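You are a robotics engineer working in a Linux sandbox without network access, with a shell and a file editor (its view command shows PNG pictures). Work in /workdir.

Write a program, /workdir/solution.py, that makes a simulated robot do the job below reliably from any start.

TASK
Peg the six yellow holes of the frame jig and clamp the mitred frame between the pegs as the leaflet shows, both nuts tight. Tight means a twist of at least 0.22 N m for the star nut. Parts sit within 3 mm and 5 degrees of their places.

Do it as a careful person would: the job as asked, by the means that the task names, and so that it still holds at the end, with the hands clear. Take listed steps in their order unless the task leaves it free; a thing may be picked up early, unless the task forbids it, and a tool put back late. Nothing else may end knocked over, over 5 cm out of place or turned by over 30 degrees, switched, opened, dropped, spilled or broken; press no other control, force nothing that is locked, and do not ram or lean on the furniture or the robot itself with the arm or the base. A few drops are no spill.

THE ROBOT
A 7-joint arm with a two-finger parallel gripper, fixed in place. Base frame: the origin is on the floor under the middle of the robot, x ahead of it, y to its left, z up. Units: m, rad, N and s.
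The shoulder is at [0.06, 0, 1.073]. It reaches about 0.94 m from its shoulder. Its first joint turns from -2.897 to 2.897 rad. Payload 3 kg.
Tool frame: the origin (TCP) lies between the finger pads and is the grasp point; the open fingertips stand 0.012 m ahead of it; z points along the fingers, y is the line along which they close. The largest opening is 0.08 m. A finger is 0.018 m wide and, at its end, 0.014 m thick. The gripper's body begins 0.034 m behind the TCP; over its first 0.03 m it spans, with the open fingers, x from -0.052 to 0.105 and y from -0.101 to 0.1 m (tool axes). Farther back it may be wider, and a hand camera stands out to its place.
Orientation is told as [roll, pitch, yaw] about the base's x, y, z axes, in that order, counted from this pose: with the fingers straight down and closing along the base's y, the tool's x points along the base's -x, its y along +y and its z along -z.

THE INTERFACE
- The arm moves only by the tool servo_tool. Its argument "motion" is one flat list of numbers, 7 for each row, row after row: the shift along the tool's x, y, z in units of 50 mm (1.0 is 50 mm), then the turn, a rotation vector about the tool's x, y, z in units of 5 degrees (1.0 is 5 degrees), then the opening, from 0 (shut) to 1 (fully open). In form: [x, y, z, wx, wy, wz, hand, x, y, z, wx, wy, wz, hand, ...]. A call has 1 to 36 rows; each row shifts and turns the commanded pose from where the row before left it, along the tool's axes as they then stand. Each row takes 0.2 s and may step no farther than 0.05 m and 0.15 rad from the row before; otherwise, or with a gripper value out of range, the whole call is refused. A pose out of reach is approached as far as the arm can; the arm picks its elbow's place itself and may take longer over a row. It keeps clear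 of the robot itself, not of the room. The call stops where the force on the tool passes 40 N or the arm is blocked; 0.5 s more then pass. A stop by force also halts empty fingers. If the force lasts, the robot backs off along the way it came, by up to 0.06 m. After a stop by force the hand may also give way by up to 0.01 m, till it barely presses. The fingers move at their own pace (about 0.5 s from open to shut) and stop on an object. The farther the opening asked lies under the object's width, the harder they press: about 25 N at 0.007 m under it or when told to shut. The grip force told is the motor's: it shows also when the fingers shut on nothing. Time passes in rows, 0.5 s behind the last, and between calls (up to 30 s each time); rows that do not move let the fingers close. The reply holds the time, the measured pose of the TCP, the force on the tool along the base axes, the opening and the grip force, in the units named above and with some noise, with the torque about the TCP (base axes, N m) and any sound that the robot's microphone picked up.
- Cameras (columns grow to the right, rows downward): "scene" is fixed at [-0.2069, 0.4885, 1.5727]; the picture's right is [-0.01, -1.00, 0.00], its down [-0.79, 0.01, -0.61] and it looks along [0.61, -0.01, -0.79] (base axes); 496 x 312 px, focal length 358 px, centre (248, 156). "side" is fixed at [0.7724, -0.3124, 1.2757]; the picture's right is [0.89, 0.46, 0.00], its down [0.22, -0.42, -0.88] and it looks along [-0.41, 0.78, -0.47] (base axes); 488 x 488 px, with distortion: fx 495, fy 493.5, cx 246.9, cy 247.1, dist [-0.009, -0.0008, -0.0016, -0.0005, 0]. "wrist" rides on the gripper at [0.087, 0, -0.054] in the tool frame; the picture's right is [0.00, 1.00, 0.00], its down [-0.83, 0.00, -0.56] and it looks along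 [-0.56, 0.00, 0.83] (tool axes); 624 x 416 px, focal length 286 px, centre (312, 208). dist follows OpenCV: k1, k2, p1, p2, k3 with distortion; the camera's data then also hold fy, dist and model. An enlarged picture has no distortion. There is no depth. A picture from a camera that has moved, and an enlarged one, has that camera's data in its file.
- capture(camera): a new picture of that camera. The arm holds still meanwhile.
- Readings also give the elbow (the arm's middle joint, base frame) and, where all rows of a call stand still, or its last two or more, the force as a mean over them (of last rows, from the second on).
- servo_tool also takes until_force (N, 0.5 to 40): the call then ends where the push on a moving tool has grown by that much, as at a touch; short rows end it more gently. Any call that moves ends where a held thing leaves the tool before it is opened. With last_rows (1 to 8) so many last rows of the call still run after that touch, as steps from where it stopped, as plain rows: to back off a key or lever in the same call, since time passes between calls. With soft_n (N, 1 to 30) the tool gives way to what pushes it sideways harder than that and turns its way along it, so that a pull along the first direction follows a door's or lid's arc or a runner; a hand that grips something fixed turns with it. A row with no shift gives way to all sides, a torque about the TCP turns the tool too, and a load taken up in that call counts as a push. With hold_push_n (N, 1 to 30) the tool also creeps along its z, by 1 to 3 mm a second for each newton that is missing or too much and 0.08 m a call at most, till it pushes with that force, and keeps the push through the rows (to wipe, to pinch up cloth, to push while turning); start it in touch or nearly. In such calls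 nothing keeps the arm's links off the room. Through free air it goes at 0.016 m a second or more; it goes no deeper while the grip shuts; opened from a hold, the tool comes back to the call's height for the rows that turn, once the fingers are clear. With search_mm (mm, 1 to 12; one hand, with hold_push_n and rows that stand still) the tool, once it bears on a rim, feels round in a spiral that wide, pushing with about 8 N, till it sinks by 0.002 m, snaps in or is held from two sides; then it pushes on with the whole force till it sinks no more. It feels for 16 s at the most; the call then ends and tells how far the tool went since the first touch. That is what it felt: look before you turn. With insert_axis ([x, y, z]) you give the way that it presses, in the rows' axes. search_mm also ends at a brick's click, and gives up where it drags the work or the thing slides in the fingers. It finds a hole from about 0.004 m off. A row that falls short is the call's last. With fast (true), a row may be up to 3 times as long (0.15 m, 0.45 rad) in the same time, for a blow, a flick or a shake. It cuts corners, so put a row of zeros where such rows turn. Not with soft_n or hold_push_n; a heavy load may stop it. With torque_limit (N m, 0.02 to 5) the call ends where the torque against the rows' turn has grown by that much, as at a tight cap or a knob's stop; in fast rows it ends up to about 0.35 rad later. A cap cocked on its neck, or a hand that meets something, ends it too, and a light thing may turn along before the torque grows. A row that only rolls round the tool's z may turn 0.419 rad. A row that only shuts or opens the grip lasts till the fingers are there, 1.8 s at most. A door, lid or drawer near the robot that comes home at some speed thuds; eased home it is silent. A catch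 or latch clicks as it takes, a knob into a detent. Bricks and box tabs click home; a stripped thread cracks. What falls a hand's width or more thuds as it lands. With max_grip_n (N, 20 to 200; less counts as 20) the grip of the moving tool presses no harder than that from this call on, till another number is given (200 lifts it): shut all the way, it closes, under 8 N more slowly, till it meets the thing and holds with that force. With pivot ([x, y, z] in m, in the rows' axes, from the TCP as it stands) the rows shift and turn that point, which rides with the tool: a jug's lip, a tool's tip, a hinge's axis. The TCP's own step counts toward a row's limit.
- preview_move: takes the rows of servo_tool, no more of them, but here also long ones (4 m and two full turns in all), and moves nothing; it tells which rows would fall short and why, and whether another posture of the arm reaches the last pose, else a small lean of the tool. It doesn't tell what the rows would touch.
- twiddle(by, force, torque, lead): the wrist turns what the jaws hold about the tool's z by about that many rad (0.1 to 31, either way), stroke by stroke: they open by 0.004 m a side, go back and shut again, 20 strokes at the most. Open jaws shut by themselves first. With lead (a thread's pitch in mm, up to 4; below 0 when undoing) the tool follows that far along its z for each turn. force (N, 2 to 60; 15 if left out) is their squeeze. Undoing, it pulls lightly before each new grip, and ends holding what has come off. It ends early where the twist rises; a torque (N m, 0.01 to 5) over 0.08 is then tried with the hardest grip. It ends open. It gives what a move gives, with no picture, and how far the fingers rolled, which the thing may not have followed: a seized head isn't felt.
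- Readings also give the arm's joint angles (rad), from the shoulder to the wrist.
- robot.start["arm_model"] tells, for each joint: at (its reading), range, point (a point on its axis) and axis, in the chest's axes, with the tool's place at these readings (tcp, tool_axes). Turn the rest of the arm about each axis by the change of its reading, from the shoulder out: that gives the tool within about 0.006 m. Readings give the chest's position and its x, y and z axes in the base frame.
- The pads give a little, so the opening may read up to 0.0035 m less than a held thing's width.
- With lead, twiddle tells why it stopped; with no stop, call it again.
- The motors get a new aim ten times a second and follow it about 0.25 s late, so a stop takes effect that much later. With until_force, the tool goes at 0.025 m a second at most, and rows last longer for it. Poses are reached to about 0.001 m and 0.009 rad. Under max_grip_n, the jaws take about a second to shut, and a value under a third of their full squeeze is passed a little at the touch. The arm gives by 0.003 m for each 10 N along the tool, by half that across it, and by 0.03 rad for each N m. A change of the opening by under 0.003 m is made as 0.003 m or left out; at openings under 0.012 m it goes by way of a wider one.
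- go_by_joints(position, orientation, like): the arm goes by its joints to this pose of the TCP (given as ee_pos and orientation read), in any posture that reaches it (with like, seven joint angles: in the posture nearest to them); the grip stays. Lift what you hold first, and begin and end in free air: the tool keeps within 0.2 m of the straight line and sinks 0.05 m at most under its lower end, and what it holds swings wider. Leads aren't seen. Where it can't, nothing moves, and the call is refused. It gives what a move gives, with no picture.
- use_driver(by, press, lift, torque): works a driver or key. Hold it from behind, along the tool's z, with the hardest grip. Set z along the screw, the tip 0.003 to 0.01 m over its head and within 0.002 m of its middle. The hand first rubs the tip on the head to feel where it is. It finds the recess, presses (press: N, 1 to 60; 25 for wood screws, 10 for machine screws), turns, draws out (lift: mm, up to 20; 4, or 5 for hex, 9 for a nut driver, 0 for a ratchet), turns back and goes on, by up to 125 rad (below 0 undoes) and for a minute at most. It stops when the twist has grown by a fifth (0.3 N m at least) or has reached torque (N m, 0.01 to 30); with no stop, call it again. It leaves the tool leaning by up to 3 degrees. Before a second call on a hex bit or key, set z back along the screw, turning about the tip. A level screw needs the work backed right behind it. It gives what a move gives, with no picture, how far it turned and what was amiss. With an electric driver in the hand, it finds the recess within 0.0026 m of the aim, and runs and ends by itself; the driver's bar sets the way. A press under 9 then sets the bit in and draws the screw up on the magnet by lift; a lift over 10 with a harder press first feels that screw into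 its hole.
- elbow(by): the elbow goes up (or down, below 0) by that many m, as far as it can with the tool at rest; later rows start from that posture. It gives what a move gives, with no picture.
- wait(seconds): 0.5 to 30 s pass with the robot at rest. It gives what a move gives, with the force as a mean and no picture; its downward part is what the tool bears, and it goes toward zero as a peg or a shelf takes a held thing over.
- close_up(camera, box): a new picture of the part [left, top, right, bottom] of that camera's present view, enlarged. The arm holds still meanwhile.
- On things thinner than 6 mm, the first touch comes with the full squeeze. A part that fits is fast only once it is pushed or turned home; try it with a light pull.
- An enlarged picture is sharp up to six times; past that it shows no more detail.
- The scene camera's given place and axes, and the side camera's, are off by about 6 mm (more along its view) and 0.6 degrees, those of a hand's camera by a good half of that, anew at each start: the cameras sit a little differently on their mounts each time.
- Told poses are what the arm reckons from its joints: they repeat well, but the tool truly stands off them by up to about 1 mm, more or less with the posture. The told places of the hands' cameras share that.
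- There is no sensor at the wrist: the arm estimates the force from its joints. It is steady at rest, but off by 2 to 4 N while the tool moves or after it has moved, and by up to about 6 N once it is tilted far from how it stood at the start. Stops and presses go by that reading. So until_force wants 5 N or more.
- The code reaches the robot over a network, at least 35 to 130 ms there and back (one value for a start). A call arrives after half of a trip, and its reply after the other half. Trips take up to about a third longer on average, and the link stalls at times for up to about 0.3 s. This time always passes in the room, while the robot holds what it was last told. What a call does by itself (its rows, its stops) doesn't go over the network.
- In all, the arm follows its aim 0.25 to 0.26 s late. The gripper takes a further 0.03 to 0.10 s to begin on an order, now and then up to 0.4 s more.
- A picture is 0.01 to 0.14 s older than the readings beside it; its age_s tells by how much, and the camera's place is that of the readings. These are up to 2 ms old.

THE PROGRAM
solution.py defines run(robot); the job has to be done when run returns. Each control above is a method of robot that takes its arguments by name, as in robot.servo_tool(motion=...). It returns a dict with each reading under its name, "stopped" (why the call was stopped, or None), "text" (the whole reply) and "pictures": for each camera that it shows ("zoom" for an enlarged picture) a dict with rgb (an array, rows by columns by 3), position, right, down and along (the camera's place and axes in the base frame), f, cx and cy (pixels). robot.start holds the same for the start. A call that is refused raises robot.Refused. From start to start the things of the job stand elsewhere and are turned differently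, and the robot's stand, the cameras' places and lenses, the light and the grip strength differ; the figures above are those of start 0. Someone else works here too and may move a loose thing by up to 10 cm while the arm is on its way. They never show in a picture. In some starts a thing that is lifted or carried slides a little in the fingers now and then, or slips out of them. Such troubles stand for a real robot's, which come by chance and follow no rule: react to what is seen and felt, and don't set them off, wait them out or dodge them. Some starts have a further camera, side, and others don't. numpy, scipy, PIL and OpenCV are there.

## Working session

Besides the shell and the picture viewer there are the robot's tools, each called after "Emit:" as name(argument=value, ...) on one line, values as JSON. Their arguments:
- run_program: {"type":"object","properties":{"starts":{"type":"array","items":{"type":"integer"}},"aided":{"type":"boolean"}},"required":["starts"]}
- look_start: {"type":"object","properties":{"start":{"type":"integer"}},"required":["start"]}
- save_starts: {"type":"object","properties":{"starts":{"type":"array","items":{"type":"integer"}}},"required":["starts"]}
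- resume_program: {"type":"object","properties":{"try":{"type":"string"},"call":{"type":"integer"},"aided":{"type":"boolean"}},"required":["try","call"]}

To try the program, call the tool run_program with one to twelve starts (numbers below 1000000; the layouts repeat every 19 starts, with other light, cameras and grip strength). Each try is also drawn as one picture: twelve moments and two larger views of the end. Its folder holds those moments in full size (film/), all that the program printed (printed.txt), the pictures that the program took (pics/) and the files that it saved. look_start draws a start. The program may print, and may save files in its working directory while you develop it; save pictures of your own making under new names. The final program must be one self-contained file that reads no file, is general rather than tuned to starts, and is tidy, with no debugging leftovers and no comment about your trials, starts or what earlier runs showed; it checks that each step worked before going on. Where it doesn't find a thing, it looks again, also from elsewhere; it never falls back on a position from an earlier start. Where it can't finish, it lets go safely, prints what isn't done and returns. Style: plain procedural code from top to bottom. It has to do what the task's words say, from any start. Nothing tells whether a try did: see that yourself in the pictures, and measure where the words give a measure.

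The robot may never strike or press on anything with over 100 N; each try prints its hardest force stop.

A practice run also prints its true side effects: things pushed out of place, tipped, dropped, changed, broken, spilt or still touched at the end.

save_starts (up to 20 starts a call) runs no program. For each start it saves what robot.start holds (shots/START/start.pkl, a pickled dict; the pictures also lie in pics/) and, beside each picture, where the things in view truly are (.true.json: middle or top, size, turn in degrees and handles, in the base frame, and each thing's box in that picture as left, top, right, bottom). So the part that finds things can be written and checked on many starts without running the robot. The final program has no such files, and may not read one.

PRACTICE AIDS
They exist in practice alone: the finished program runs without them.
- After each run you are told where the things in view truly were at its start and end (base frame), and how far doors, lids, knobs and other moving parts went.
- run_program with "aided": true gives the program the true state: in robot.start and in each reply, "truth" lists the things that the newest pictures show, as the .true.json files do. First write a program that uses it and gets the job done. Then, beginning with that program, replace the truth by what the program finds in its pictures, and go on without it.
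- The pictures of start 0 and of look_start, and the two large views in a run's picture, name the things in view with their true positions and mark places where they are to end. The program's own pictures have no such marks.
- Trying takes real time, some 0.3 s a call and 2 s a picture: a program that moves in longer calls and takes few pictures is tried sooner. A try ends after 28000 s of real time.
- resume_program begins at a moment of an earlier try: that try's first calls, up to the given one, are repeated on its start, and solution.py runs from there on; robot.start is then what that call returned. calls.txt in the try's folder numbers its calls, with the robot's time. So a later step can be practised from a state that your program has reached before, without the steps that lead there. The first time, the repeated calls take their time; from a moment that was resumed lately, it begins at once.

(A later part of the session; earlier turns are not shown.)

```bash
cd /workdir && cat dev/hook.py && cat build.sh && cat dev/do_over.py && wc -l src/*
```

```text
# ================= development hook (not part of the final program)
import pickle, time, sys, copy, traceback, os
DEV = dict(n=0, pic=0, t0=time.time())
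DEV.update(%OPTIONS%)
np.set_printoptions(suppress=True, linewidth=250)
def _log(*a):
    with open('log.txt', 'a') as f: print(f"[{DEV['n']} t{arm.get('reply', {}).get('t', 0):.0f}]", *a, file=f)
def _dump(name, obj):
    with open(name, 'ab') as f: pickle.dump(obj, f)
def _v6(m): return '(' + ' '.join(f'{x + 0:g}' for x in np.r_[m[:3, 3] * 1000, np.degrees(Rotation.from_matrix(m[:3, :3]).as_rotvec())].round(1)) + ')'
class _Robot:
    def __init__(s, robot): s.robot, s.start, s.Refused = robot, robot.start, robot.Refused
    def __getattr__(s, name):
        def call(**kw):
            r = getattr(s.robot, name)(**kw); DEV['n'] += 1
            if r.get('truth') is not None and name == 'capture': DEV['truth'] = r['truth']
            if name != 'capture':
                extra = {k: v for k, v in r.items() if k not in ('t', 'ee_pos', 'orientation', 'contact_force', 'ft_torque', 'opening', 'grip_force', 'joint angles', 'elbow', 'chest position', 'chest axes', 'text', 'pictures', 'truth', 'mean force') and not k.startswith(('joints allow', 'stopped in')) and v is not None}
                odd = [l for l in r['text'].split('\n') if l.split(':')[0] not in r and not l.startswith('stopped')]
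                _log('   ', name[:5], len(kw.get('motion', [])) // 7, {k: v for k, v in kw.items() if k not in ('motion', 'insert_axis')} or '', r['ee_pos'], r['orientation'], 'F', r['contact_force'], 'T', r['ft_torque'], 'o', r['opening'], extra or '', odd or '')
            return r
        return call
def _state():
    return dict(arm={k: v for k, v in arm.items() if k not in ('robot', 'reply')}, world=dict(world))
_capture = capture
def capture(camera='wrist'):
    v = _capture(camera); DEV['pic'] += 1
    s = _state(); s['world'] = {k: x for k, x in s['world'].items() if k not in ('bench', 'clutter', 'leaflets')}
    _dump('views.pkl', dict(n=DEV['n'], tag=[f.name for f in traceback.extract_stack()[-6:-1]], view=dict(v, rgb=cv2.imencode('.png', v['rgb'])[1]), truth=DEV.get('truth'), **s))
    return v
def _wrap(name, before=None, after=None):
    f = globals()[name]
    def g(*a, **k):
        c = before(*a, **k) if before else None
        t = time.process_time(); r = f(*a, **k)
        if after: after(r, c, time.process_time() - t, *a, **k)
        return r
    globals()[name] = g
def _rel(m): return _v6(inverse(world['jig']) @ m)
def _g(G): return _v6(G @ frame([0, 0, 0], FINGERS_DOWN))
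def _snap(kind):
    _dump('states.pkl', dict(n=DEV['n'], **_state())); _log('NEXT', kind, f"real {time.time() - DEV['t0']:.0f}")
    if DEV.get('do'): exec(DEV.pop('do'), globals())
    if kind == DEV.get('stop'): raise SystemExit
    if DEV.get('each'): exec(DEV['each'], dict(globals(), G=globals(), kind=kind))
_wrap('fit_next', _snap)
_wrap('pick', lambda p, g, o: _log('PICK', p['kind'], _rel(p['frame']), 'grip', _g(g), o))
_wrap('put_down', lambda p, m: _log('PUT', p['kind'], _rel(m)))
_wrap('drag', lambda p, t: _log('STROKE', p['kind'], _rel(p['frame']), _rel(t[0]), _rel(t[-1])))
_wrap('look_again', lambda p: _log('LOOK AGAIN'))
_wrap('review', None, lambda r, c, t, *a: _log('REVIEW missing', [k for k in SHAPES if missing(k)], f'{t:.1f}s'))
_wrap('find_parts', lambda *a: list(world['parts']), lambda r, c, t, *a: len(c) and [_log('FOUND', p['kind'], _rel(p['frame']), round(p['frame'][2, 2], 2), _true(p['kind'], p['frame'])) for p in world['parts'] if not any(p is q for q in c)])
_wrap('judge', None, lambda r, c, t, *a: DEV.update(merit=round(r[0], 2)))
_wrap('survey', None, lambda r, c, t: _log('SURVEY', _v6(world['jig']), 'mount', _v6(arm['mount']), 'missing', [k for k in SHAPES if missing(k)], f'{t:.1f}s'))
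_wrap('fit_part', None, lambda r, c, t, *a, **k: DEV.setdefault('fits', []).append(round(r[1], 2)))
_wrap('likeness', None, lambda r, c, t, *a: DEV.update(like=np.round(r, 2)))
_wrap('confirm', lambda p, v: p['frame'], lambda r, c, t, p, v: len(v) == 1 and _log('CONFIRM', p['kind'], r, _v6(inverse(c) @ p['frame']), DEV['merit'], DEV['like']))
_NAME = {'peg': 'locating peg', 'long tube': 'long mitred tube', 'short tube': 'short mitred tube', 'bridge': 'clamp bridge', 'nut': 'star nut'}
def _true(kind, m, axes=np.eye(4)):
    ts = [t for t in DEV.get('truth') or [] if t['name'] == _NAME[kind]]
    if not ts: return ''
    t = min(ts, key=lambda t: np.linalg.norm(t['centre'] - m[:3, 3]))
    return f"true {(axes[:3, :3].T @ (t['centre'] - m[:3, 3]) * 1000).round(1)} tilt {t['tilt']}"
def _hold0(p): DEV['fits'] = []; return p['grip']
_wrap('look_at_hold', _hold0, lambda r, c, t, p: _log('HOLD', p['kind'], _v6(c @ inverse(p['grip'])), 'fits', len(DEV['fits']), DEV['fits'][0], max(DEV['fits']), 'jig', _rel(r), 'part', _v6(inverse(r) @ tool_frame(arm['pose']) @ inverse(p['grip'])), _true(p['kind'], tool_frame(arm['pose']) @ inverse(p['grip']), tool_frame(arm['pose']) @ inverse(p['grip']))))
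_wrap('fit_resting', None, lambda r, c, t, *a, **k: DEV.update(rest=r))
_wrap('sits_right', None, lambda r, c, t, p, v: _log('CHECK', p['kind'], p['seat'], r, _v6(inverse(p['frame']) @ DEV['rest'][0]), round(DEV['rest'][1], 2), _true(p['kind'], p['frame'])))
_init = Trouble.__init__
def _trouble(s, *a): _init(s, *a); _log('TROUBLE', *a)
Trouble.__init__ = _trouble
PATIENCE = DEV.get('patience', PATIENCE)
_run = run
def run(robot):
    robot = _Robot(robot)
    if DEV.get('resume'):
        folder, n = DEV['resume']
        with open(f'/workdir/runs/{folder}/states.pkl', 'rb') as f:
            while (s := pickle.load(f))['n'] != n: pass
        def resumed(robot):
            arm.update(s['arm'], robot=robot); world.update(knocks=[]); world.update(s['world']); note(robot.start); DEV['n'] = n
        globals().update(meet_robot=resumed, survey=lambda: None)
    try: _run(robot)
    except SystemExit: pass
    except Exception: _log(traceback.format_exc()); print(traceback.format_exc()[-600:])
    _dump('states.pkl', dict(n=DEV['n'], **_state())); _log('END', f"real {time.time() - DEV['t0']:.0f}")
_wrap('rolling_frames', None, lambda r, c, t, *a: _log('ROLL', r and (_rel(r[0]), _rel(r[-2])), f'{t:.1f}s'))
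#!/bin/bash
# build.sh [options-dict]  -> solution.py with the dev hook; build.sh final -> without
cd /workdir
cat src/[a-y]_*.py > solution.py
if [ "$1" != final ]; then python - "${1:-dict()}" >> solution.py <<'P'
import sys;print(open('dev/hook.py').read().replace('%OPTIONS%',sys.argv[1]))
P
fi
python -m pyflakes solution.py 2>/dev/null | grep -v "imported but unused" | head; python -c "import ast;ast.parse(open('solution.py').read())"; wc -l solution.py
if kind in ('long tube','short tube','bridge') and kind not in DEV.setdefault('done',[]):
    DEV['done'].append(kind);up=G['upright'];G['upright']=lambda p:False
    try:
        o=[(best_grip(p,height_maps(p),True),p) for p in world['parts'] if p['kind']==kind and p['seat'] is None]
        (c,g,w),p=min(o,key=lambda e:e[0][0]);_log('KNOCK OVER',kind,c)
        if c<4: roll_over(p,g,w)
    finally: G['upright']=up
   82 src/a_head.py
   67 src/b_geom.py
   92 src/c_move.py
  104 src/d_cam.py
  161 src/e_fit.py
  103 src/f_shape.py
  212 src/g_find.py
  310 src/h_plan.py
  186 src/i_look.py
  329 src/j_act.py
 1646 total
```

```bash
cd /workdir && cat src/a_head.py src/b_geom.py src/c_move.py src/d_cam.py src/e_fit.py
```

```text
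"""Peg the frame jig, lay the mitred frame between the pegs and clamp it with two bridges.

Lengths are in metres. A pose is [x, y, z, roll, pitch, yaw] of the TCP in the base frame.
"""
import heapq
import itertools
import math

import cv2
import numpy as np
from scipy import ndimage
from scipy.spatial.transform import Rotation

# The jig, in its own frame: origin in the middle of the plate's top, x along its long side.
PLATE_HALF = np.array([0.125, 0.100])
PLATE_HEIGHT = 0.040
YELLOW_HOLES = np.array([[-0.05, 0.075], [0.05, 0.075], [-0.1, 0.025],
                         [0.1, -0.025], [-0.05, -0.075], [0.05, -0.075]])
PLAIN_HOLES = np.array([[x, y] for x in (-0.1, -0.05, 0.0, 0.05, 0.1)
                        for y in (-0.075, -0.025, 0.025, 0.075)
                        if np.abs(YELLOW_HOLES - [x, y]).sum(1).min() > 0.01])
RING_RADIUS = 0.0165
HOLE_RADIUS = 0.0083
STUDS = np.array([[-0.04, 0.0], [0.04, 0.0]])
STUD_HEIGHT = 0.0496
RACK_FLOOR = 0.006
RACK_HEIGHT = 0.024
LEAFLET_SLOPE = 2.0

# The map of the bench, in the jig's frame.
MAP_LOW = np.array([-0.56, -0.32])
MAP_HIGH = np.array([0.56, 0.40])
PART_RANGE = 0.5
CELL = 0.002
FINE_CELL = 0.001

# The hand.
FINGERS_DOWN = np.diag([-1.0, 1.0, -1.0])
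CAMERA_PLACE = np.array([0.0867, 0.0, -0.0531])
CAMERA_ALONG = np.array([-0.5623, 0.0, 0.8269])
FULL_OPENING = 0.08
REACH_MARGIN = 0.011
TURN_MARGIN = 0.2
HOVER = 0.05
RELEASE_PLAY = 0.006
DRAG_OPENING = 0.03

# How each kind of part is held: the TCP's depth under its top, and how far off its middle and how
# slanted a grip may be when the part goes to its seat.
GRIP_DEPTH = {"peg": 0.013, "long tube": 0.003, "short tube": 0.001, "bridge": 0.001, "nut": 0.006}
SEATING_SHIFT = {"peg": 0, "long tube": 0.021, "short tube": 0.025, "bridge": 0.021, "nut": 0}
SEATING_PITCH = {"peg": 0.4, "long tube": 0.4, "short tube": 0.25, "bridge": 0.55, "nut": 0}

ROUND = ("peg", "nut")
PITCHES = (0, -0.12, 0.12, -0.25, 0.25, -0.4, 0.4, 0.55, 0.7, 0.8, 0.9)
LOWEST_PITCH = -0.42
ROLLS = np.linspace(0, 1.25, 6)
STAND_RADIUS = 0.31

# Forces, and the nuts' thread.
TOUCH = 8
PRESS = 9
SETTLE = 13
NUT_TWIST = 0.4
THREAD_PITCH_MM = 1.25
THREAD_RUN = 0.0076

# The survey: places in the jig's frame, with the camera's distance, its turn and its greatest pitch.
SURVEY = [(0, 0, 0.30, 0, 0.35), (0.25, -0.06, 0.36, 0, 0.35), (0.25, 0.15, 0.34, 0, 0.05),
          (0, 0.15, 0.34, 0, 0.05), (-0.28, 0.15, 0.34, 0, 0.05), (-0.28, -0.06, 0.36, 0, 0.35),
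          (-0.05, 0, 0.30, -1.3, 0.15), (0.05, 0, 0.30, 1.5, 0.15)]
SURE = 0.85
LIKELY = 0.69
PATIENCE = 14

arm = {}
world = {}


class Trouble(Exception):
    """A step that did not work."""


# ---------------------------------------------------------------- geometry

def wrap(angle, period=2 * math.pi):
    return (angle + period / 2) % period - period / 2


def turned(vector):
    return cv2.Rodrigues(np.array(vector, float))[0]


def frame(position, rotation=np.eye(3)):
    matrix = np.eye(4)
    matrix[:3, :3] = rotation
    matrix[:3, 3] = position
    return matrix


def level_frame(x, y, z, yaw):
    return frame([x, y, z], turned([0, 0, yaw]))


def nudge(step):
    return frame(step[:3], turned(step[3:]))


def inverse(matrix):
    return frame(-matrix[:3, :3].T @ matrix[:3, 3], matrix[:3, :3].T)


def apply(matrix, points):
    return np.asarray(points) @ matrix[:3, :3].T + matrix[:3, 3]


def heading(matrix):
    return math.atan2(matrix[1, 0], matrix[0, 0])


def tool_frame(pose):
    return frame(pose[:3], turned([0, 0, pose[5]]) @ turned([0, pose[4], 0]) @ turned([pose[3], 0, 0]) @ FINGERS_DOWN)


def tool_pose(matrix, near_yaw=None):
    """The pose of a tool frame, its yaw unwrapped to the middle of the wrist's range or to near_yaw."""
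    axes = matrix[:3, :3] @ FINGERS_DOWN
    pose = np.array([*matrix[:3, 3], math.atan2(axes[2, 1], axes[2, 2]), -math.asin(np.clip(axes[2, 0], -1, 1)), heading(axes)])
    if near_yaw is None:
        near_yaw = azimuth(pose) - np.mean(arm["roll_range"])
    pose[5] = near_yaw + wrap(pose[5] - near_yaw)
    return pose


def at_height(pose, z):
    return np.array([pose[0], pose[1], z, *pose[3:]])


def raised(pose, by):
    return at_height(pose, pose[2] + by)


def azimuth(point):
    return math.atan2(point[1] - arm["shoulder"][1], point[0] - arm["shoulder"][0])


def unit(vectors):
    return vectors / np.maximum(np.linalg.norm(vectors, axis=-1, keepdims=True), 1e-12)


# ---------------------------------------------------------------- moving the arm

def meet_robot(robot):
    start = robot.start
    model = start["arm_model"]
    points = np.array(model["point"])
    tcp, tool_z = np.array(model["tcp"]), np.array(model["tool_axes"])[2]
    wrist_to_tcp = tcp - points[5]
    arm.clear()
    world.clear()
    world["knocks"] = []
    arm.update(
        robot=robot, hand=start["opening"], held=None, mount=np.eye(4), roll_range=model["range"][6],
        shoulder=np.array(start["chest position"]) + points[0] @ np.array(start["chest axes"]),
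        stretch=np.linalg.norm(points[3] - points[1]) + np.linalg.norm(points[5] - points[3]),
        hand_length=wrist_to_tcp @ tool_z, wrist_offset=np.linalg.norm(np.cross(wrist_to_tcp, tool_z)))
    note(start)
    arm["aim"] = arm["pose"].copy()


def note(reply):
    pose = np.r_[reply["ee_pos"], reply["orientation"]]
    about = azimuth(pose) - reply["joint angles"][6]
    pose[5] = about + wrap(pose[5] - about)
    arm.update(reply=reply, pose=pose, opening=reply["opening"])
    return reply


def spare_reach(pose):
    """How much farther the arm could stretch at this pose."""
    tool_z = tool_frame(pose)[:3, 2]
    wrist = pose[:3] - arm["hand_length"] * tool_z - arm["shoulder"]
    along = wrist @ tool_z
    return arm["stretch"] - math.hypot(along, math.sqrt(wrist @ wrist - along ** 2) - arm["wrist_offset"])


def spare_roll(pose):
    """How far the last joint would stand from its nearer limit at this pose."""
    joint = azimuth(pose) - pose[5]
    return min(joint - arm["roll_range"][0], arm["roll_range"][1] - joint)


def reachable(pose):
    return spare_reach(pose) > REACH_MARGIN and spare_roll(pose) > TURN_MARGIN


def rows_between(start, goal, step):
    count = max(1, math.ceil(max(np.linalg.norm(goal[:3] - start[:3]) / step,
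                                 np.linalg.norm(goal[3:] - start[3:]) / 0.13)))
    frames = [tool_frame(start + (goal - start) * k / count) for k in range(count + 1)]
    rows = []
    for before, after in zip(frames, frames[1:]):
        change = inverse(before) @ after
        turn = np.degrees(Rotation.from_matrix(change[:3, :3]).as_rotvec())
        rows.append([*(change[:3, 3] / 0.05), *(turn / 5), arm["hand"] / FULL_OPENING])
    return rows


def move(*goals, hand=None, step=0.045, rest=0, pressing=False, **options):
    """Go through the poses in straight lines. Tells whether the last one was reached."""
    if hand is not None:
        arm["hand"] = float(np.clip(hand, 0, FULL_OPENING))
    path = [arm["aim"], *[np.array(goal, float) for goal in goals]]
    rows = [row for a, b in zip(path, path[1:]) for row in rows_between(a, b, step)]
    rows += [[0] * 6 + [arm["hand"] / FULL_OPENING]] * rest
    for first in range(0, len(rows), 36):
        motion = [float(value) for row in rows[first:first + 36] for value in row]
        reply = note(arm["robot"].servo_tool(motion=motion, **options))
        if reply["stopped"] or "out of reach" in reply["text"]:
            arm["aim"] = aim_after_stop(path)
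            return False
    error = arm["pose"] - path[-1]
    astray = np.linalg.norm(error[:3]) > 0.004 or np.linalg.norm(error[3:]) > 0.03
    arm["aim"] = path[-1] + (0 if pressing else 1 if astray else 0.25) * error
    return pressing or not astray


def aim_after_stop(path):
    """After a stop the commanded pose lies on the way, beside the tool."""
    for start, goal in zip(path, path[1:]):
        way = goal - start
        share = (arm["pose"] - start)[:3] @ way[:3] / (way[:3] @ way[:3] + 1e-12)
        error = arm["pose"] - start - share * way
        if -0.1 < share < 1.1 and np.linalg.norm(error[:3]) < 0.003 and np.linalg.norm(error[3:]) < 0.02:
            return start + share * way
    return arm["pose"].copy()


def set_fingers(opening):
    move(hand=opening, rest=1, pressing=True)


# ---------------------------------------------------------------- pictures

def view_of(picture, on_hand):
    """A picture without distortion, with its camera as a frame (x right, y down, z along)."""
    rgb, f = np.ascontiguousarray(picture["rgb"]), float(picture["f"])
    centre = np.array([picture["cx"], picture["cy"]], float) - 0.5
    if picture.get("dist") is not None and picture.get("model", "radial") == "radial":
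        lens = np.array([[f, 0, centre[0]], [0, picture.get("fy", f), centre[1]], [0, 0, 1]])
        plain = np.array([[f, 0, centre[0]], [0, f, centre[1]], [0, 0, 1]])
        rgb = cv2.undistort(rgb, lens, np.array(picture["dist"], float), None, plain)
    axes = Rotation.from_matrix(np.array([picture[k] for k in ("right", "down", "along")]).T).as_matrix()
    told = frame(picture["position"], axes)
    return dict(rgb=rgb, f=f, centre=centre, told=told, on_hand=on_hand, opening=arm["opening"],
                camera=told @ arm["mount"] if on_hand else told, tool=tool_frame(arm["pose"]))


def capture(camera="wrist"):
    return view_of(arm["robot"].capture(camera=camera)["pictures"][camera], camera == "wrist")


def project(view, points):
    local = apply(inverse(view["camera"]), points)
    return local[..., :2] / np.maximum(local[..., 2:], 1e-3) * view["f"] + view["centre"]


def on_plane(view, pixels, z):
    """Where the rays through these pixels meet the level plane at height z."""
    pixels = np.asarray(pixels, float)
    rays = np.concatenate([(pixels - view["centre"]) / view["f"], np.ones(pixels.shape[:-1] + (1,))], -1)
    rays = rays @ view["camera"][:3, :3].T
    origin = view["camera"][:3, 3]
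    return origin + rays * (z - origin[2]) / np.minimum(rays[..., 2:], -1e-3)


def sample(image, pixels, outside=0):
    """Bilinear samples of an image at an array of pixels of any shape."""
    flat = np.clip(pixels.reshape(-1, 2), -1e4, 1e4).astype(np.float32)
    padded = np.concatenate([flat, np.zeros((-len(flat) % 512 + 512, 2), np.float32)]).reshape(-1, 512, 2)
    values = cv2.remap(image, padded, None, cv2.INTER_LINEAR, borderValue=(outside,) * 4)
    return values.reshape(-1, *image.shape[2:])[:len(flat)].reshape(pixels.shape[:-1] + image.shape[2:])


def viewpoint(target, distance, yaw, pitches):
    """The first reachable pose, by these pitches, from which the hand camera looks at the target."""
    for pitch in pitches:
        axes = tool_frame([0, 0, 0, 0, pitch, yaw])[:3, :3]
        pose = tool_pose(frame(target - axes @ (CAMERA_ALONG * distance + CAMERA_PLACE), axes))
        if reachable(pose):
            return pose
    return None


def yellowness(view):
    if "yellow" not in view:
        rgb = view["rgb"].astype(np.float32)
        view["yellow"] = (np.minimum(rgb[..., 0], 1.25 * rgb[..., 1]) - rgb[..., 2]) / (rgb.max(2) + 25)
    return view["yellow"]


def ring_centres(view):
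    """Pixels in the middle of yellow blobs that have a dark hole."""
    yellow = cv2.GaussianBlur(yellowness(view), (0, 0), 0.6)
    red = view["rgb"][..., 0].astype(np.float32)
    yellow = yellow * (view["rgb"][..., 1] > 0.62 * red)
    found = []
    for level in (0.55, 0.47, 0.4, 0.33, 0.26):
        outlines, tree = cv2.findContours((yellow > level).astype(np.uint8), cv2.RETR_CCOMP, cv2.CHAIN_APPROX_NONE)
        for outline, links in zip(outlines, tree[0] if outlines else []):
            if links[3] >= 0 or links[2] < 0 or not 12 <= len(outline) <= 400:
                continue
            centre, size, _ = cv2.fitEllipse(outline)
            oval = abs(cv2.contourArea(outline) / (math.pi / 4 * size[0] * size[1] + 1e-6) - 1) < 0.12
            middle = np.array([centre])
            if oval and sample(red, middle)[0] < 0.65 * sample(red, outline[:, 0]).mean() \
                    and all(np.hypot(*(middle[0] - other)) > 3 for other in found):
                found.append(middle[0])
    return np.array(found).reshape(-1, 2)


def jig_from_rings(view):
    """The jig's frame from the pattern of its yellow rings, with the number of rings that agree."""
    eye = view["camera"][:3, 3]
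    depth = eye[2] - (arm["shoulder"][2] - 0.3)
    spots = (on_plane(view, ring_centres(view), eye[2] - depth) - eye)[:, :2] @ [1, 1j]
    pattern = YELLOW_HOLES @ [1, 1j]
    best, best_score = (None, 0), 0
    for (a, b), (i, j) in itertools.product(itertools.combinations(spots[:40], 2),
                                            itertools.permutations(range(6), 2)):
        factor = (b - a) / (pattern[j] - pattern[i])
        if not 0.6 < abs(factor) < 1.6:
            continue
        misses = np.abs((a + (pattern - pattern[i]) * factor)[:, None] - spots)
        agree = misses.min(1) < 0.009
        score = agree.sum() - misses.min(1)[agree].sum() * 10
        if agree.sum() >= 4 and score > best_score:
            factor, middle = np.linalg.lstsq(np.c_[pattern[agree], np.ones(agree.sum())],
                                             spots[misses.argmin(1)[agree]], rcond=None)[0]
            origin = eye + np.array([middle.real, middle.imag, -depth]) / abs(factor)
            facing = azimuth(origin) - math.pi / 2
            best = level_frame(*origin, facing + wrap(np.angle(factor) - facing, math.pi)), agree.sum()
            best_score = score
    return best


# ---------------------------------------------------------------- fitting shapes to pictures
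# An edge sample is a row of eight: its point, its direction, its side and how much it counts.
# The side is 1 if the picture is brighter on the edge's left, -1 if darker, 0 if that is not known.

def line_edges(a, b, side=0, spacing=0.002):
    a, b = np.asarray(a, float), np.asarray(b, float)
    count = max(1, round(np.linalg.norm(b - a) / spacing))
    return np.c_[a + (b - a) * (np.arange(count)[:, None] + 0.5) / count, np.tile([*unit(b - a), side, 1], (count, 1))]


def circle(radius, z=0.0, count=16, centre=(0, 0)):
    angles = np.arange(count) * 2 * math.pi / count
    return np.c_[centre[0] + radius * np.cos(angles), centre[1] + radius * np.sin(angles), np.full(count, z)]


def circle_edges(radius, z, side, count=36, centre=(0, 0)):
    outward = circle(1, 0, count)
    return np.c_[circle(radius, z, count, centre), -outward[:, 1], outward[:, 0], outward[:, 2], np.tile([side, 1], (count, 1))]


def box_corners(x, y, z):
    return np.array(list(itertools.product(x, y, z)), float)


def box_surface(x, y, z, spacing=0.005):
    """Points on a box's sides and on its face of highest z."""
    axes = [np.linspace(*ends, math.ceil((ends[1] - ends[0]) / spacing) + 1) for ends in (x, y, z)]
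    points = np.array(list(itertools.product(*axes)))
    return points[np.isin(points[:, 0], x) | np.isin(points[:, 1], y) | (points[:, 2] == z[1])]


def finger_solids(tool, opening):
    half = opening / 2
    tip = box_corners((-0.0095, 0.0095), (half, half + 0.016), (0.01,))
    root = box_corners((-0.011, 0.011), (half, half + 0.028), (-0.022, -0.04))
    return [apply(tool, np.r_[tip, root] * [1, side, 1]) for side in (1, -1)]


def covered(view, solids, margin=3):
    """The mask of the picture that the fingers and these convex solids cover."""
    mask = np.zeros(view["rgb"].shape[:2], np.uint8)
    if view["on_hand"]:
        solids = [*solids, *finger_solids(view["tool"], view["opening"] - 0.002)]
    for solid in solids:
        ahead = apply(inverse(view["camera"]), solid)[:, 2] > 0.004
        if ahead.sum() >= 3:
            pixels = np.clip(project(view, solid[ahead]), -3000, 3000)
            cv2.fillConvexPoly(mask, cv2.convexHull(pixels.round().astype(np.int32)), 1)
    mask[[0, -1]] = mask[:, [0, -1]] = 1
    return cv2.dilate(mask, cv2.getStructuringElement(cv2.MORPH_ELLIPSE, (2 * margin + 1,) * 2))


def edge_image(view):
    """Brightness and two colour channels, in linear light, where blur does not shift an edge."""
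    if "edges" not in view:
        red, green, blue = (view["rgb"].astype(np.float32).transpose(2, 0, 1) / 255) ** 2.2
        view["edges"] = np.dstack([(red + green + blue) / 3, red - blue, 2 * green - red - blue])
    return view["edges"]


def trace(view, matrix, edges, hidden, reach):
    """Look across each visible edge sample for the edge in the picture."""
    pixels = project(view, apply(matrix, edges[:, :3]))
    keep = sample(hidden, pixels, 1) == 0
    edges, pixels = edges[keep], pixels[keep]
    along = unit(project(view, apply(matrix, edges[:, :3] + 1e-4 * edges[:, 3:6])) - pixels)
    left = np.c_[along[:, 1], -along[:, 0]]
    offsets = np.arange(-reach - 2, reach + 2.1, 0.5)
    grid = pixels[:, None] + offsets[:, None] * left[:, None]
    profile = sum(sample(edge_image(view), grid + k * along[:, None]) for k in (-1, 0, 1)) / 3
    slope = ndimage.gaussian_filter1d(profile, 1.3, axis=1, order=1) / (profile[..., :1].mean(1, keepdims=True) + 0.02)
    strength = np.linalg.norm(slope, axis=2)
    signed = (slope[..., 0] + 0.5 * slope[..., 1]) * edges[:, 6:7]
    strength = np.where(edges[:, 6:7] == 0, strength, np.maximum(signed, 0))
    strength[sample(hidden, grid, 1) > 0] = 0
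    before, middle, after = strength[:, 3:-5], strength[:, 4:-4], strength[:, 5:-3]
    peaks = np.where((middle > before) & (middle >= after), middle, 0)
    best = (np.sqrt(peaks) * np.exp(-0.7 * (offsets[4:-4] / reach) ** 2)).argmax(1)
    pick = np.arange(len(best)), best
    bend = np.minimum(before[pick] - 2 * middle[pick] + after[pick], -1e-6)
    shift = offsets[4:-4][best] + 0.5 * np.clip(0.5 * (before[pick] - after[pick]) / bend, -0.5, 0.5)
    return dict(view=view, points=edges[:, :3], target=pixels + shift[:, None] * left, left=left, count=edges[:, 7].sum(),
                weight=np.clip((peaks[pick] - 0.012) / 0.04, 0, 1) * edges[:, 7])


def misses(traced, matrix, camera=None):
    view = traced["view"] if camera is None else dict(traced["view"], camera=camera)
    return ((project(view, apply(matrix, traced["points"])) - traced["target"]) * traced["left"]).sum(1)


def solve(residuals, weight, spread, start, scale):
    """Robust Gauss-Newton for parameters that are expected within the given spread of zero."""
    values, spread = start.copy(), np.asarray(spread, float)
    for _ in range(4):
        now = residuals(values)
        slopes = np.array([(residuals(values + 1e-5 * step) - now) / 1e-5 for step in np.eye(len(values))])
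        trust = weight / (1 + (now / scale) ** 2) ** 1.5 / scale ** 2
        normal = (slopes * trust) @ slopes.T + np.diag(spread ** -2)
        values = values - np.linalg.solve(normal, (slopes * trust) @ now + values / spread ** 2)
    return values


def fit_shape(views, matrix, edges, spread, reaches, solids=()):
    """Move a shape till its edges lie on those in the pictures.

    Gives its frame, the share of its visible edge that the pictures bear out, and the number of visible samples.
    """
    hidden = [covered(view, solids) for view in views]
    step = np.zeros(6)
    for reach in reaches:
        now = matrix @ nudge(step)
        traces = [trace(view, now, edges(view, now), mask, reach) for view, mask in zip(views, hidden)]
        weight = np.concatenate([traced["weight"] for traced in traces])
        count = sum(traced["count"] for traced in traces)
        if count < 4:
            return matrix, 0.0, count

        def residuals(values):
            moved = matrix @ nudge(values)
            return np.concatenate([misses(traced, moved) for traced in traces])

        step = solve(residuals, weight, spread, step, max(0.7, reach / 3))
    return matrix @ nudge(step), weight[np.abs(residuals(step)) < 1].sum() / count, count


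def jig_edges(*_):
    rings = [circle_edges(RING_RADIUS, 0, 1, 48, hole) for hole in YELLOW_HOLES]
    holes = [circle_edges(HOLE_RADIUS, -0.001, -1, 20, hole) for hole in PLAIN_HOLES]
    return np.concatenate(rings + holes)


def stud_solids(jig):
    return [apply(jig, np.r_[circle(0.0045, 0, 8, stud), circle(0.0045, STUD_HEIGHT, 8, stud)]) for stud in STUDS]


def calibrate(views, jig):
    """The jig's frame and the hand camera's true seat on its mount, from pictures of the empty jig."""
    seen = []
    for view in views:
        guess, rings = jig_from_rings(view)
        if rings >= 4 and np.linalg.norm(guess[:3, 3] - jig[:3, 3]) < 0.04:
            guess = guess @ nudge([0, 0, 0, 0, 0, math.pi * (abs(wrap(heading(guess) - heading(jig))) > 1.5)])
            solids = stud_solids(guess)
            fitted, support, _ = fit_shape([view], guess, jig_edges, [0.01] * 3 + [0.02] * 3, (5, 3, 2), solids)
            if support > 0.5:
                seen.append(trace(view, fitted, jig_edges(), covered(view, solids), 2))
    if len(seen) < 3:
        raise Trouble("the jig does not show clearly in the hand camera")

    def frames(values):
        return jig @ nudge([*values[:3], 0, 0, values[3]]), nudge(values[4:])

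    def residuals(values):
        moved, mount = frames(values)
        return np.concatenate([misses(traced, moved, traced["view"]["told"] @ mount) for traced in seen])

    values, weight = np.zeros(10), np.concatenate([traced["weight"] for traced in seen])
    for scale in (30, 8, 2, 1):
        values = solve(residuals, weight * min(scale, 10) ** 2, [0.1] * 4 + [0.005, 0.005, 0.008] + [0.008] * 3, values, scale)
    return frames(values)
```

```bash
cd /workdir && cat src/f_shape.py src/g_find.py
```

```text
# ---------------------------------------------------------------- the parts' shapes
# A shape is a few convex solids, and marks: edges on its faces, each with the way that its face looks.
# A tube is known by its marks alone, the other parts by their outline too.

def polygon_edges(corners, side=0):
    return np.concatenate([line_edges(a, b, side) for a, b in zip(corners, np.roll(corners, -1, 0))])


def tube_shape(length):
    def corner(end, y, z):
        return [end * (length / 2 - 0.01 - y), y, z]

    ring = (-1, -1), (1, -1), (1, 1), (-1, 1)
    marks = []
    for sign in (-1, 1):
        marks += [([0, 0, sign], polygon_edges([corner(end, 0.0095 * y, 0.0098 * sign) for end, y in ring])),
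                  ([0, sign, 0], polygon_edges([corner(end, 0.0098 * sign, 0.0095 * z) for end, z in ring])),
                  ([0.7 * sign, 0.7, 0], polygon_edges([corner(sign, 0.008 * y, 0.008 * z * sign) for y, z in ring], -1)[::2])]
    points = box_surface((-length / 2, length / 2), (-0.01, 0.01), (-0.01, 0.01))
    points[:, 0] *= 1 - (0.02 + 2 * points[:, 1]) / length
    return dict(solids=[np.array([corner(end, 0.01 * y, 0.01 * z) for end in (-1, 1) for y, z in ring])], marks=marks,
                points=points, width=0.020, height=0.020, length=length, span=length / 2 - 0.026, colour="grey", count=2)


def bridge_shape():
    marks = [([0, 0, z], circle_edges(0.0048, 0.008 * z, -1, 24)) for z in (-1, 1)]
    marks += [([0, 0, z], line_edges([0.058 * end, -0.011, 0.008 * z], [0.058 * end, 0.011, 0.008 * z], spacing=0.001))
              for end in (-1, 1) for z in (-1, 1)]
    extent = (-0.058, 0.058), (-0.011, 0.011), (-0.008, 0.008)
    return dict(solids=[box_corners(*extent)], marks=marks, points=box_surface(*extent),
                width=0.022, height=0.016, length=0.116, span=0.044, colour="orange", count=2)


def peg_shape():
    body = np.r_[circle(0.0125, -0.008, 24), circle(0.0125, 0.018, 24), circle(0.01, 0.026, 24)]
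    shank = np.r_[circle(0.0079, -0.008, 24), circle(0.0079, -0.024, 24), circle(0.0065, -0.026, 24)]
    return dict(solids=[body, shank], marks=[([0, 0, 1], circle_edges(0.01, 0.026, 0))], points=np.r_[body, shank],
                width=0.025, height=0.052, length=0.025, span=0, colour="grey", count=6)


def nut_shape():
    def lobes(z, inset):
        radius = 0.016 - inset + 0.001 * np.cos(np.arange(36) * math.pi / 3)
        return circle(1, z, 36) * np.c_[radius, radius, np.ones(36)]

    head = np.r_[lobes(-0.003, 0), lobes(0.0095, 0), lobes(0.011, 0.0015)]
    hub = np.r_[circle(0.01, -0.003, 24), circle(0.01, -0.011, 24)]
    return dict(solids=[head, hub], marks=[([0, 0, 1], circle_edges(0.0044, 0.011, -1, 18))], points=np.r_[head, hub],
                width=0.031, height=0.022, length=0.034, span=0, colour="grey", count=2)


SHAPES = {"peg": peg_shape(), "long tube": tube_shape(0.174), "short tube": tube_shape(0.124),
          "bridge": bridge_shape(), "nut": nut_shape()}


def solids_of(kind, matrix):
    return [apply(matrix, solid) for solid in SHAPES[kind]["solids"]]


def edges_of(kind):
    """The function that gives the edge samples of this kind of part in a view."""
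    def visible(view, matrix):
        shape = SHAPES[kind]
        eye = apply(inverse(matrix), view["camera"][:3, 3])
        edges = [mark for normal, mark in shape["marks"] if unit(eye - mark[:, :3].mean(0)) @ normal > 0.25]
        if "tube" in kind and edges:
            return np.concatenate(edges)
        pixels = [project(view, solid).astype(np.float32) for solid in solids_of(kind, matrix)]
        rings = [cv2.convexHull(corners, returnPoints=False).ravel() for corners in pixels]
        spacing = 2.5 * np.linalg.norm(eye) / view["f"]
        for index, (solid, ring) in enumerate(zip(shape["solids"], rings)):
            outline = np.concatenate([line_edges(solid[a], solid[b], 0, spacing) for a, b in zip(ring, np.roll(ring, 1))])
            for other in set(range(len(rings))) - {index}:
                inside = [cv2.pointPolygonTest(pixels[other][rings[other]], (float(u), float(v)), True) > -1.5
                          for u, v in project(view, apply(matrix, outline[:, :3]))]
                outline = outline[~np.array(inside, bool)]
            edges.append(outline)
        return np.concatenate(edges)
    return visible


def fit_part(views, kind, matrix, about, spread, reaches, solids=(), lengthwise=1.0):
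    """Fit a part that may move from its frame by this spread along and round the axes of the frame about.

    The edges that run along the part count by the factor lengthwise.
    """
    own = inverse(about) @ matrix

    def edges(view, now):
        samples = edges_of(kind)(view, now @ own)
        samples[np.abs(samples[:, 3]) > 0.999, 7] = lengthwise
        return np.c_[apply(own, samples[:, :3]), samples[:, 3:6] @ own[:3, :3].T, samples[:, 6:]]

    fitted, support, samples = fit_shape(views, about, edges, spread, reaches, solids)
    return fitted @ own, support, samples


def jig_solids(jig):
    plate = box_corners(PLATE_HALF[0] * np.array([-1, 1]), PLATE_HALF[1] * np.array([-1, 1]), (-PLATE_HEIGHT, 0))
    feet = box_corners((-0.149, 0.149), (-0.012, 0.012), (-PLATE_HEIGHT, 0.007 - PLATE_HEIGHT))
    return [apply(jig, plate), apply(jig, feet), *stud_solids(jig)]


# ---------------------------------------------------------------- finding the parts
# A part is a dict: its kind, its frame, and the seat that it has been put in, if any.

def cells():
    """The middles of the map's cells in the jig's frame, at the height of the plate's top."""
    x, y = np.meshgrid(*[np.arange(low, high, CELL) for low, high in zip(MAP_LOW, MAP_HIGH)])
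    return np.dstack([x, y, 0 * x])


def to_map(points):
    return (apply(inverse(world["jig"]), points)[..., :2] - MAP_LOW) / CELL


def fill(image, pixels, value=1):
    cv2.fillConvexPoly(image, cv2.convexHull(np.clip(pixels * 8, -30000, 30000).round().astype(np.int32)), value, shift=3)
    return image


def grown(mask, radius):
    return cv2.dilate(mask, cv2.getStructuringElement(cv2.MORPH_ELLIPSE, (2 * round(radius) + 1,) * 2))


def tints(view):
    """Red against blue, green against both, and brightness, all as logarithms."""
    if "tints" not in view:
        red, green, blue = np.log(cv2.GaussianBlur(view["rgb"].astype(np.float32), (0, 0), 0.9) + 4).transpose(2, 0, 1)
        view["tints"] = np.dstack([red - blue, 2 * green - red - blue, (red + green + blue) / 3])
    return view["tints"]


def learn_wood(views):
    """The bench's colour, from the band round the jig."""
    grid = cells()
    gap = (np.abs(grid[..., :2]) - PLATE_HALF).max(2)
    band = apply(world["jig"], grid[(gap > 0.02) & (gap < 0.1)] - [0, 0, PLATE_HEIGHT])
    seen = [sample(tints(view), project(view, band))[sample(covered(view, []), project(view, band), 1) == 0] for view in views]
    world["wood"] = np.median(np.concatenate(seen), 0).astype(np.float32)


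def colour_map(view, colour):
    """How surely each pixel is grey, or orange, and not the wood of the bench.

    Seen from low down the wood has a broad grey sheen; "plain grey" is what stands out from that too.
    """
    if colour not in view:
        warmth, green, _ = (tints(view) - world["wood"]).transpose(2, 0, 1)
        sheen = cv2.morphologyEx(cv2.GaussianBlur(-warmth, (0, 0), 4), cv2.MORPH_OPEN, np.ones((75, 75), np.uint8))
        view["grey"] = np.clip((-warmth - 0.13) / 0.2, 0, 1)
        view["plain grey"] = np.clip((-warmth - np.clip(sheen, 0, 0.2) - 0.13) / 0.2, 0, 1)
        view["orange"] = np.clip(((warmth - green) / 2 - 0.17) / 0.14, 0, 1)
    return view[colour]


def rack_solids():
    return [world["rack"]] if "rack" in world else []


def known_solids(without=None):
    parts = [solid for part in world["parts"] if part is not without and part["frame"] is not None
             for solid in solids_of(part["kind"], part["frame"])]
    return jig_solids(world["jig"]) + parts


def top_of(kind, matrix):
    corners = np.concatenate(solids_of(kind, matrix))
    return corners[corners[:, 2] > corners[:, 2].max() - 0.004]


def likeness(views, kind, matrix, solids):
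    """How well the top has the part's colour and the surroundings have not, and how many views saw it."""
    scores, weights = [], []
    for view in views:
        blank = np.zeros(view["rgb"].shape[:2], np.uint8)
        scale = view["f"] / np.linalg.norm(matrix[:3, 3] - view["camera"][:3, 3])
        top, whole = fill(blank.copy(), project(view, top_of(kind, matrix))), blank.copy()
        for solid in solids_of(kind, matrix):
            fill(whole, project(view, solid))
        top = cv2.erode(top, np.ones((3, 3), np.uint8)) > 0
        inside = top & (covered(view, [s for s in solids if s[:, 2].max() > matrix[2, 3] + 0.004], 2) == 0)
        around = (grown(whole, 1 + 0.005 * scale) > grown(whole, 1 + 0.001 * scale)) & (covered(view, solids, 2) == 0)
        if "bench" in world:
            ground = on_plane(view, np.argwhere(around)[:, ::-1], world["jig"][2, 3] - PLATE_HEIGHT)
            around[around] = sample(world["bench"], to_map(ground)) > 0
        if inside.sum() > 15 and around.sum() > 15:
            colour = colour_map(view, SHAPES[kind]["colour"])
            other = np.maximum(colour_map(view, "plain grey"), colour_map(view, "orange") * (kind == "bridge"))
            scores.append(colour[inside].mean() - 2 * other[around].mean())
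            weights.append(min(1, inside.sum() / (scale ** 2 * SHAPES[kind]["length"] * 0.014)))
    if not scores:
        return 0.0, 0.0
    return float(np.average(scores, weights=weights * np.exp(2 * np.array(scores)))), sum(weights)


def resting_frame(kind, rotation, floor=0.0):
    """A part so turned that rests this high over the bench, as a frame over the origin of the jig's plate."""
    return frame([0, 0, floor - PLATE_HEIGHT - (SHAPES[kind]["points"] @ rotation[2]).min()], rotation)


def resting_frames(kind, toppled):
    """The ways in which a part can rest: as it is laid out, and if toppled also as it can fall."""
    quarter = math.pi / 2
    falls = {"peg": [[0, 0, 0], [0, quarter, 0], [math.pi, 0, 0]], "bridge": [[quarter, 0, 0]],
             "nut": [[quarter, 0, 0], [1.01, 0, 0], [math.pi, 0, 0]]}.get(kind, [[quarter, 0, 0], [-quarter, 0, 0]])
    return [resting_frame(kind, np.eye(3), RACK_FLOOR * (kind == "peg")),
            *[resting_frame(kind, turned(turn)) for turn in falls if toppled]]


def candidates(views, kind, rest, solids):
    """Frames at which a level map of the part's colour matches the outline of its top, the best first."""
    top = top_of(kind, rest)
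    points = apply(world["jig"], cells() + [0, 0, top[:, 2].max()])
    fused = np.full(points.shape[:2], 2, np.float32)
    for view in views:
        colour = np.where(covered(view, solids, 1), 2, colour_map(view, SHAPES[kind]["colour"])).astype(np.float32)
        fused = np.minimum(fused, sample(colour, project(view, points), 2))
    fused[fused > 1.01] = 0
    if "clutter" in world:
        fused[(world["clutter"] > 0.015) | (grown(world["bench"], 8) == 0)] *= 0.4
    size = round(max(SHAPES[kind]["length"], SHAPES[kind]["height"]) / 2 / CELL) + 14
    round_top = kind in ROUND and abs(rest[2, 2]) > 0.9
    best, best_yaw = np.full(fused.shape, -1, np.float32), np.zeros(fused.shape)
    for yaw in [0] if round_top else np.radians(np.arange(0, 360, 4)):
        turn, blank = level_frame(0, 0, 0, yaw), np.zeros((2 * size + 1,) * 2, np.uint8)
        inside = fill(blank.copy(), apply(turn, top)[:, :2] / CELL + size)
        whole = fill(blank, np.concatenate(solids_of(kind, turn @ rest))[:, :2] / CELL + size)
        around = grown(whole, 5) - grown(whole, 1)
        match = cv2.filter2D(fused, -1, (inside / inside.sum() - 1.5 * around / around.sum()).astype(np.float32),
                             borderType=cv2.BORDER_CONSTANT)
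        best_yaw[match > best] = yaw
        best = np.maximum(best, match)
    peaks = np.argwhere((best == ndimage.maximum_filter(best, 11)) & (best > 0.4) & (np.abs(cells()[..., 0]) < PART_RANGE))
    return [world["jig"] @ level_frame(*(MAP_LOW + CELL * np.array(cell[::-1])), 0, best_yaw[cell]) @ rest
            for cell in sorted(map(tuple, peaks), key=lambda cell: -best[cell])]


def higher(solids, matrix):
    return [solid for solid in solids if solid[:, 2].max() > matrix[2, 3]]


def fit_resting(views, kind, matrix, solids, reaches):
    """Fit a part that rests on something level: it can only slide and turn."""
    spin = 1e-6 if kind == "peg" and abs(matrix[2, 2]) > 0.9 else 0.3
    return fit_part(views, kind, matrix, frame(matrix[:3, 3]), [0.005, 0.005, 0.0002, 1e-6, 1e-6, spin], reaches,
                    higher(solids, matrix))


def views_of(views, matrix):
    """The views that show this place."""
    return [view for view in views if sample(covered(view, []), project(view, matrix[None, :3, 3]), 1)[0] == 0]


def overlap(one, other):
    outlines = [cv2.convexHull(np.concatenate(solids_of(part["kind"], part["frame"]))[:, :2].astype(np.float32) * 1000)
                for part in (one, other)]
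    return cv2.intersectConvexConvex(*outlines)[0] > 0.2 * min(map(cv2.contourArea, outlines))


def missing(kind):
    return SHAPES[kind]["count"] - sum(part["kind"] == kind for part in world["parts"])


def twins(kind, rest):
    """The turns on the bench that the outline of a part's top does not tell apart."""
    if kind in ROUND and abs(rest[2, 2]) > 0.9:
        return (0, 0.35, 0.7) if kind == "nut" else (0,)
    return (0,) if kind == "bridge" else (0, math.pi)


def end_support(views, kind, matrix, solids):
    """How well the views bear out the ends of a long part, or None if they do not show them."""
    _, support, samples = fit_part(views, kind, matrix, matrix, [1e-6] * 6, (2,), solids, 0)
    return support if samples > 8 else None


def judge(views, kind, guess, solids, reaches=(4, 2)):
    """Fit a resting part from a guess. Gives how well the views bear it out, from 0 to 1, and its frame."""
    matrix, support, _ = fit_resting(views, kind, guess, solids, reaches)
    score, seen = likeness(views, kind, matrix, solids)
    if score < 0.3 or seen < 0.5:
        return 0.0, matrix
    ends = support if kind in ROUND else end_support(views, kind, matrix, higher(solids, matrix)) or 0
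    return float(2 * score + support + ends) / 4, matrix


def sightings(views, kind, rest, solids, taken):
    """Parts of a kind that seem to rest so, each with its merit. Places where the taken ones lie are passed over."""
    found = []
    for guess in candidates(views, kind, rest, solids):
        sure = [part for merit, part in found if merit > SURE]
        if len(sure) >= missing(kind) or len(found) >= missing(kind) + 8:
            break
        near = views_of(views, guess)
        if near and not any(overlap(dict(kind=kind, frame=guess), part) for part in taken + sure):
            merit, matrix = max((judge(near, kind, frame(guess[:3, 3], turned([0, 0, turn]) @ guess[:3, :3]), solids)
                                 for turn in twins(kind, rest)), key=lambda fit: fit[0])
            found.append((merit, dict(kind=kind, frame=matrix, seat=None)))
    return found


def find_parts(views, least, toppled):
    """Add to the known parts the missing ones that these views bear out at least so well."""
    for kinds in (["peg"], ["bridge"], ["long tube", "short tube"], ["nut"]):
        solids, found = known_solids(), []
        for kind in filter(missing, kinds):
            taken = [part for merit, part in found if merit > SURE]
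            for rest in resting_frames(kind, toppled):
                found += sightings(views, kind, rest, solids, taken)
        for merit, part in sorted(found, key=lambda entry: -entry[0]):
            if merit > least and missing(part["kind"]) and not any(overlap(part, other) for other in world["parts"]):
                world["parts"].append(part)
```

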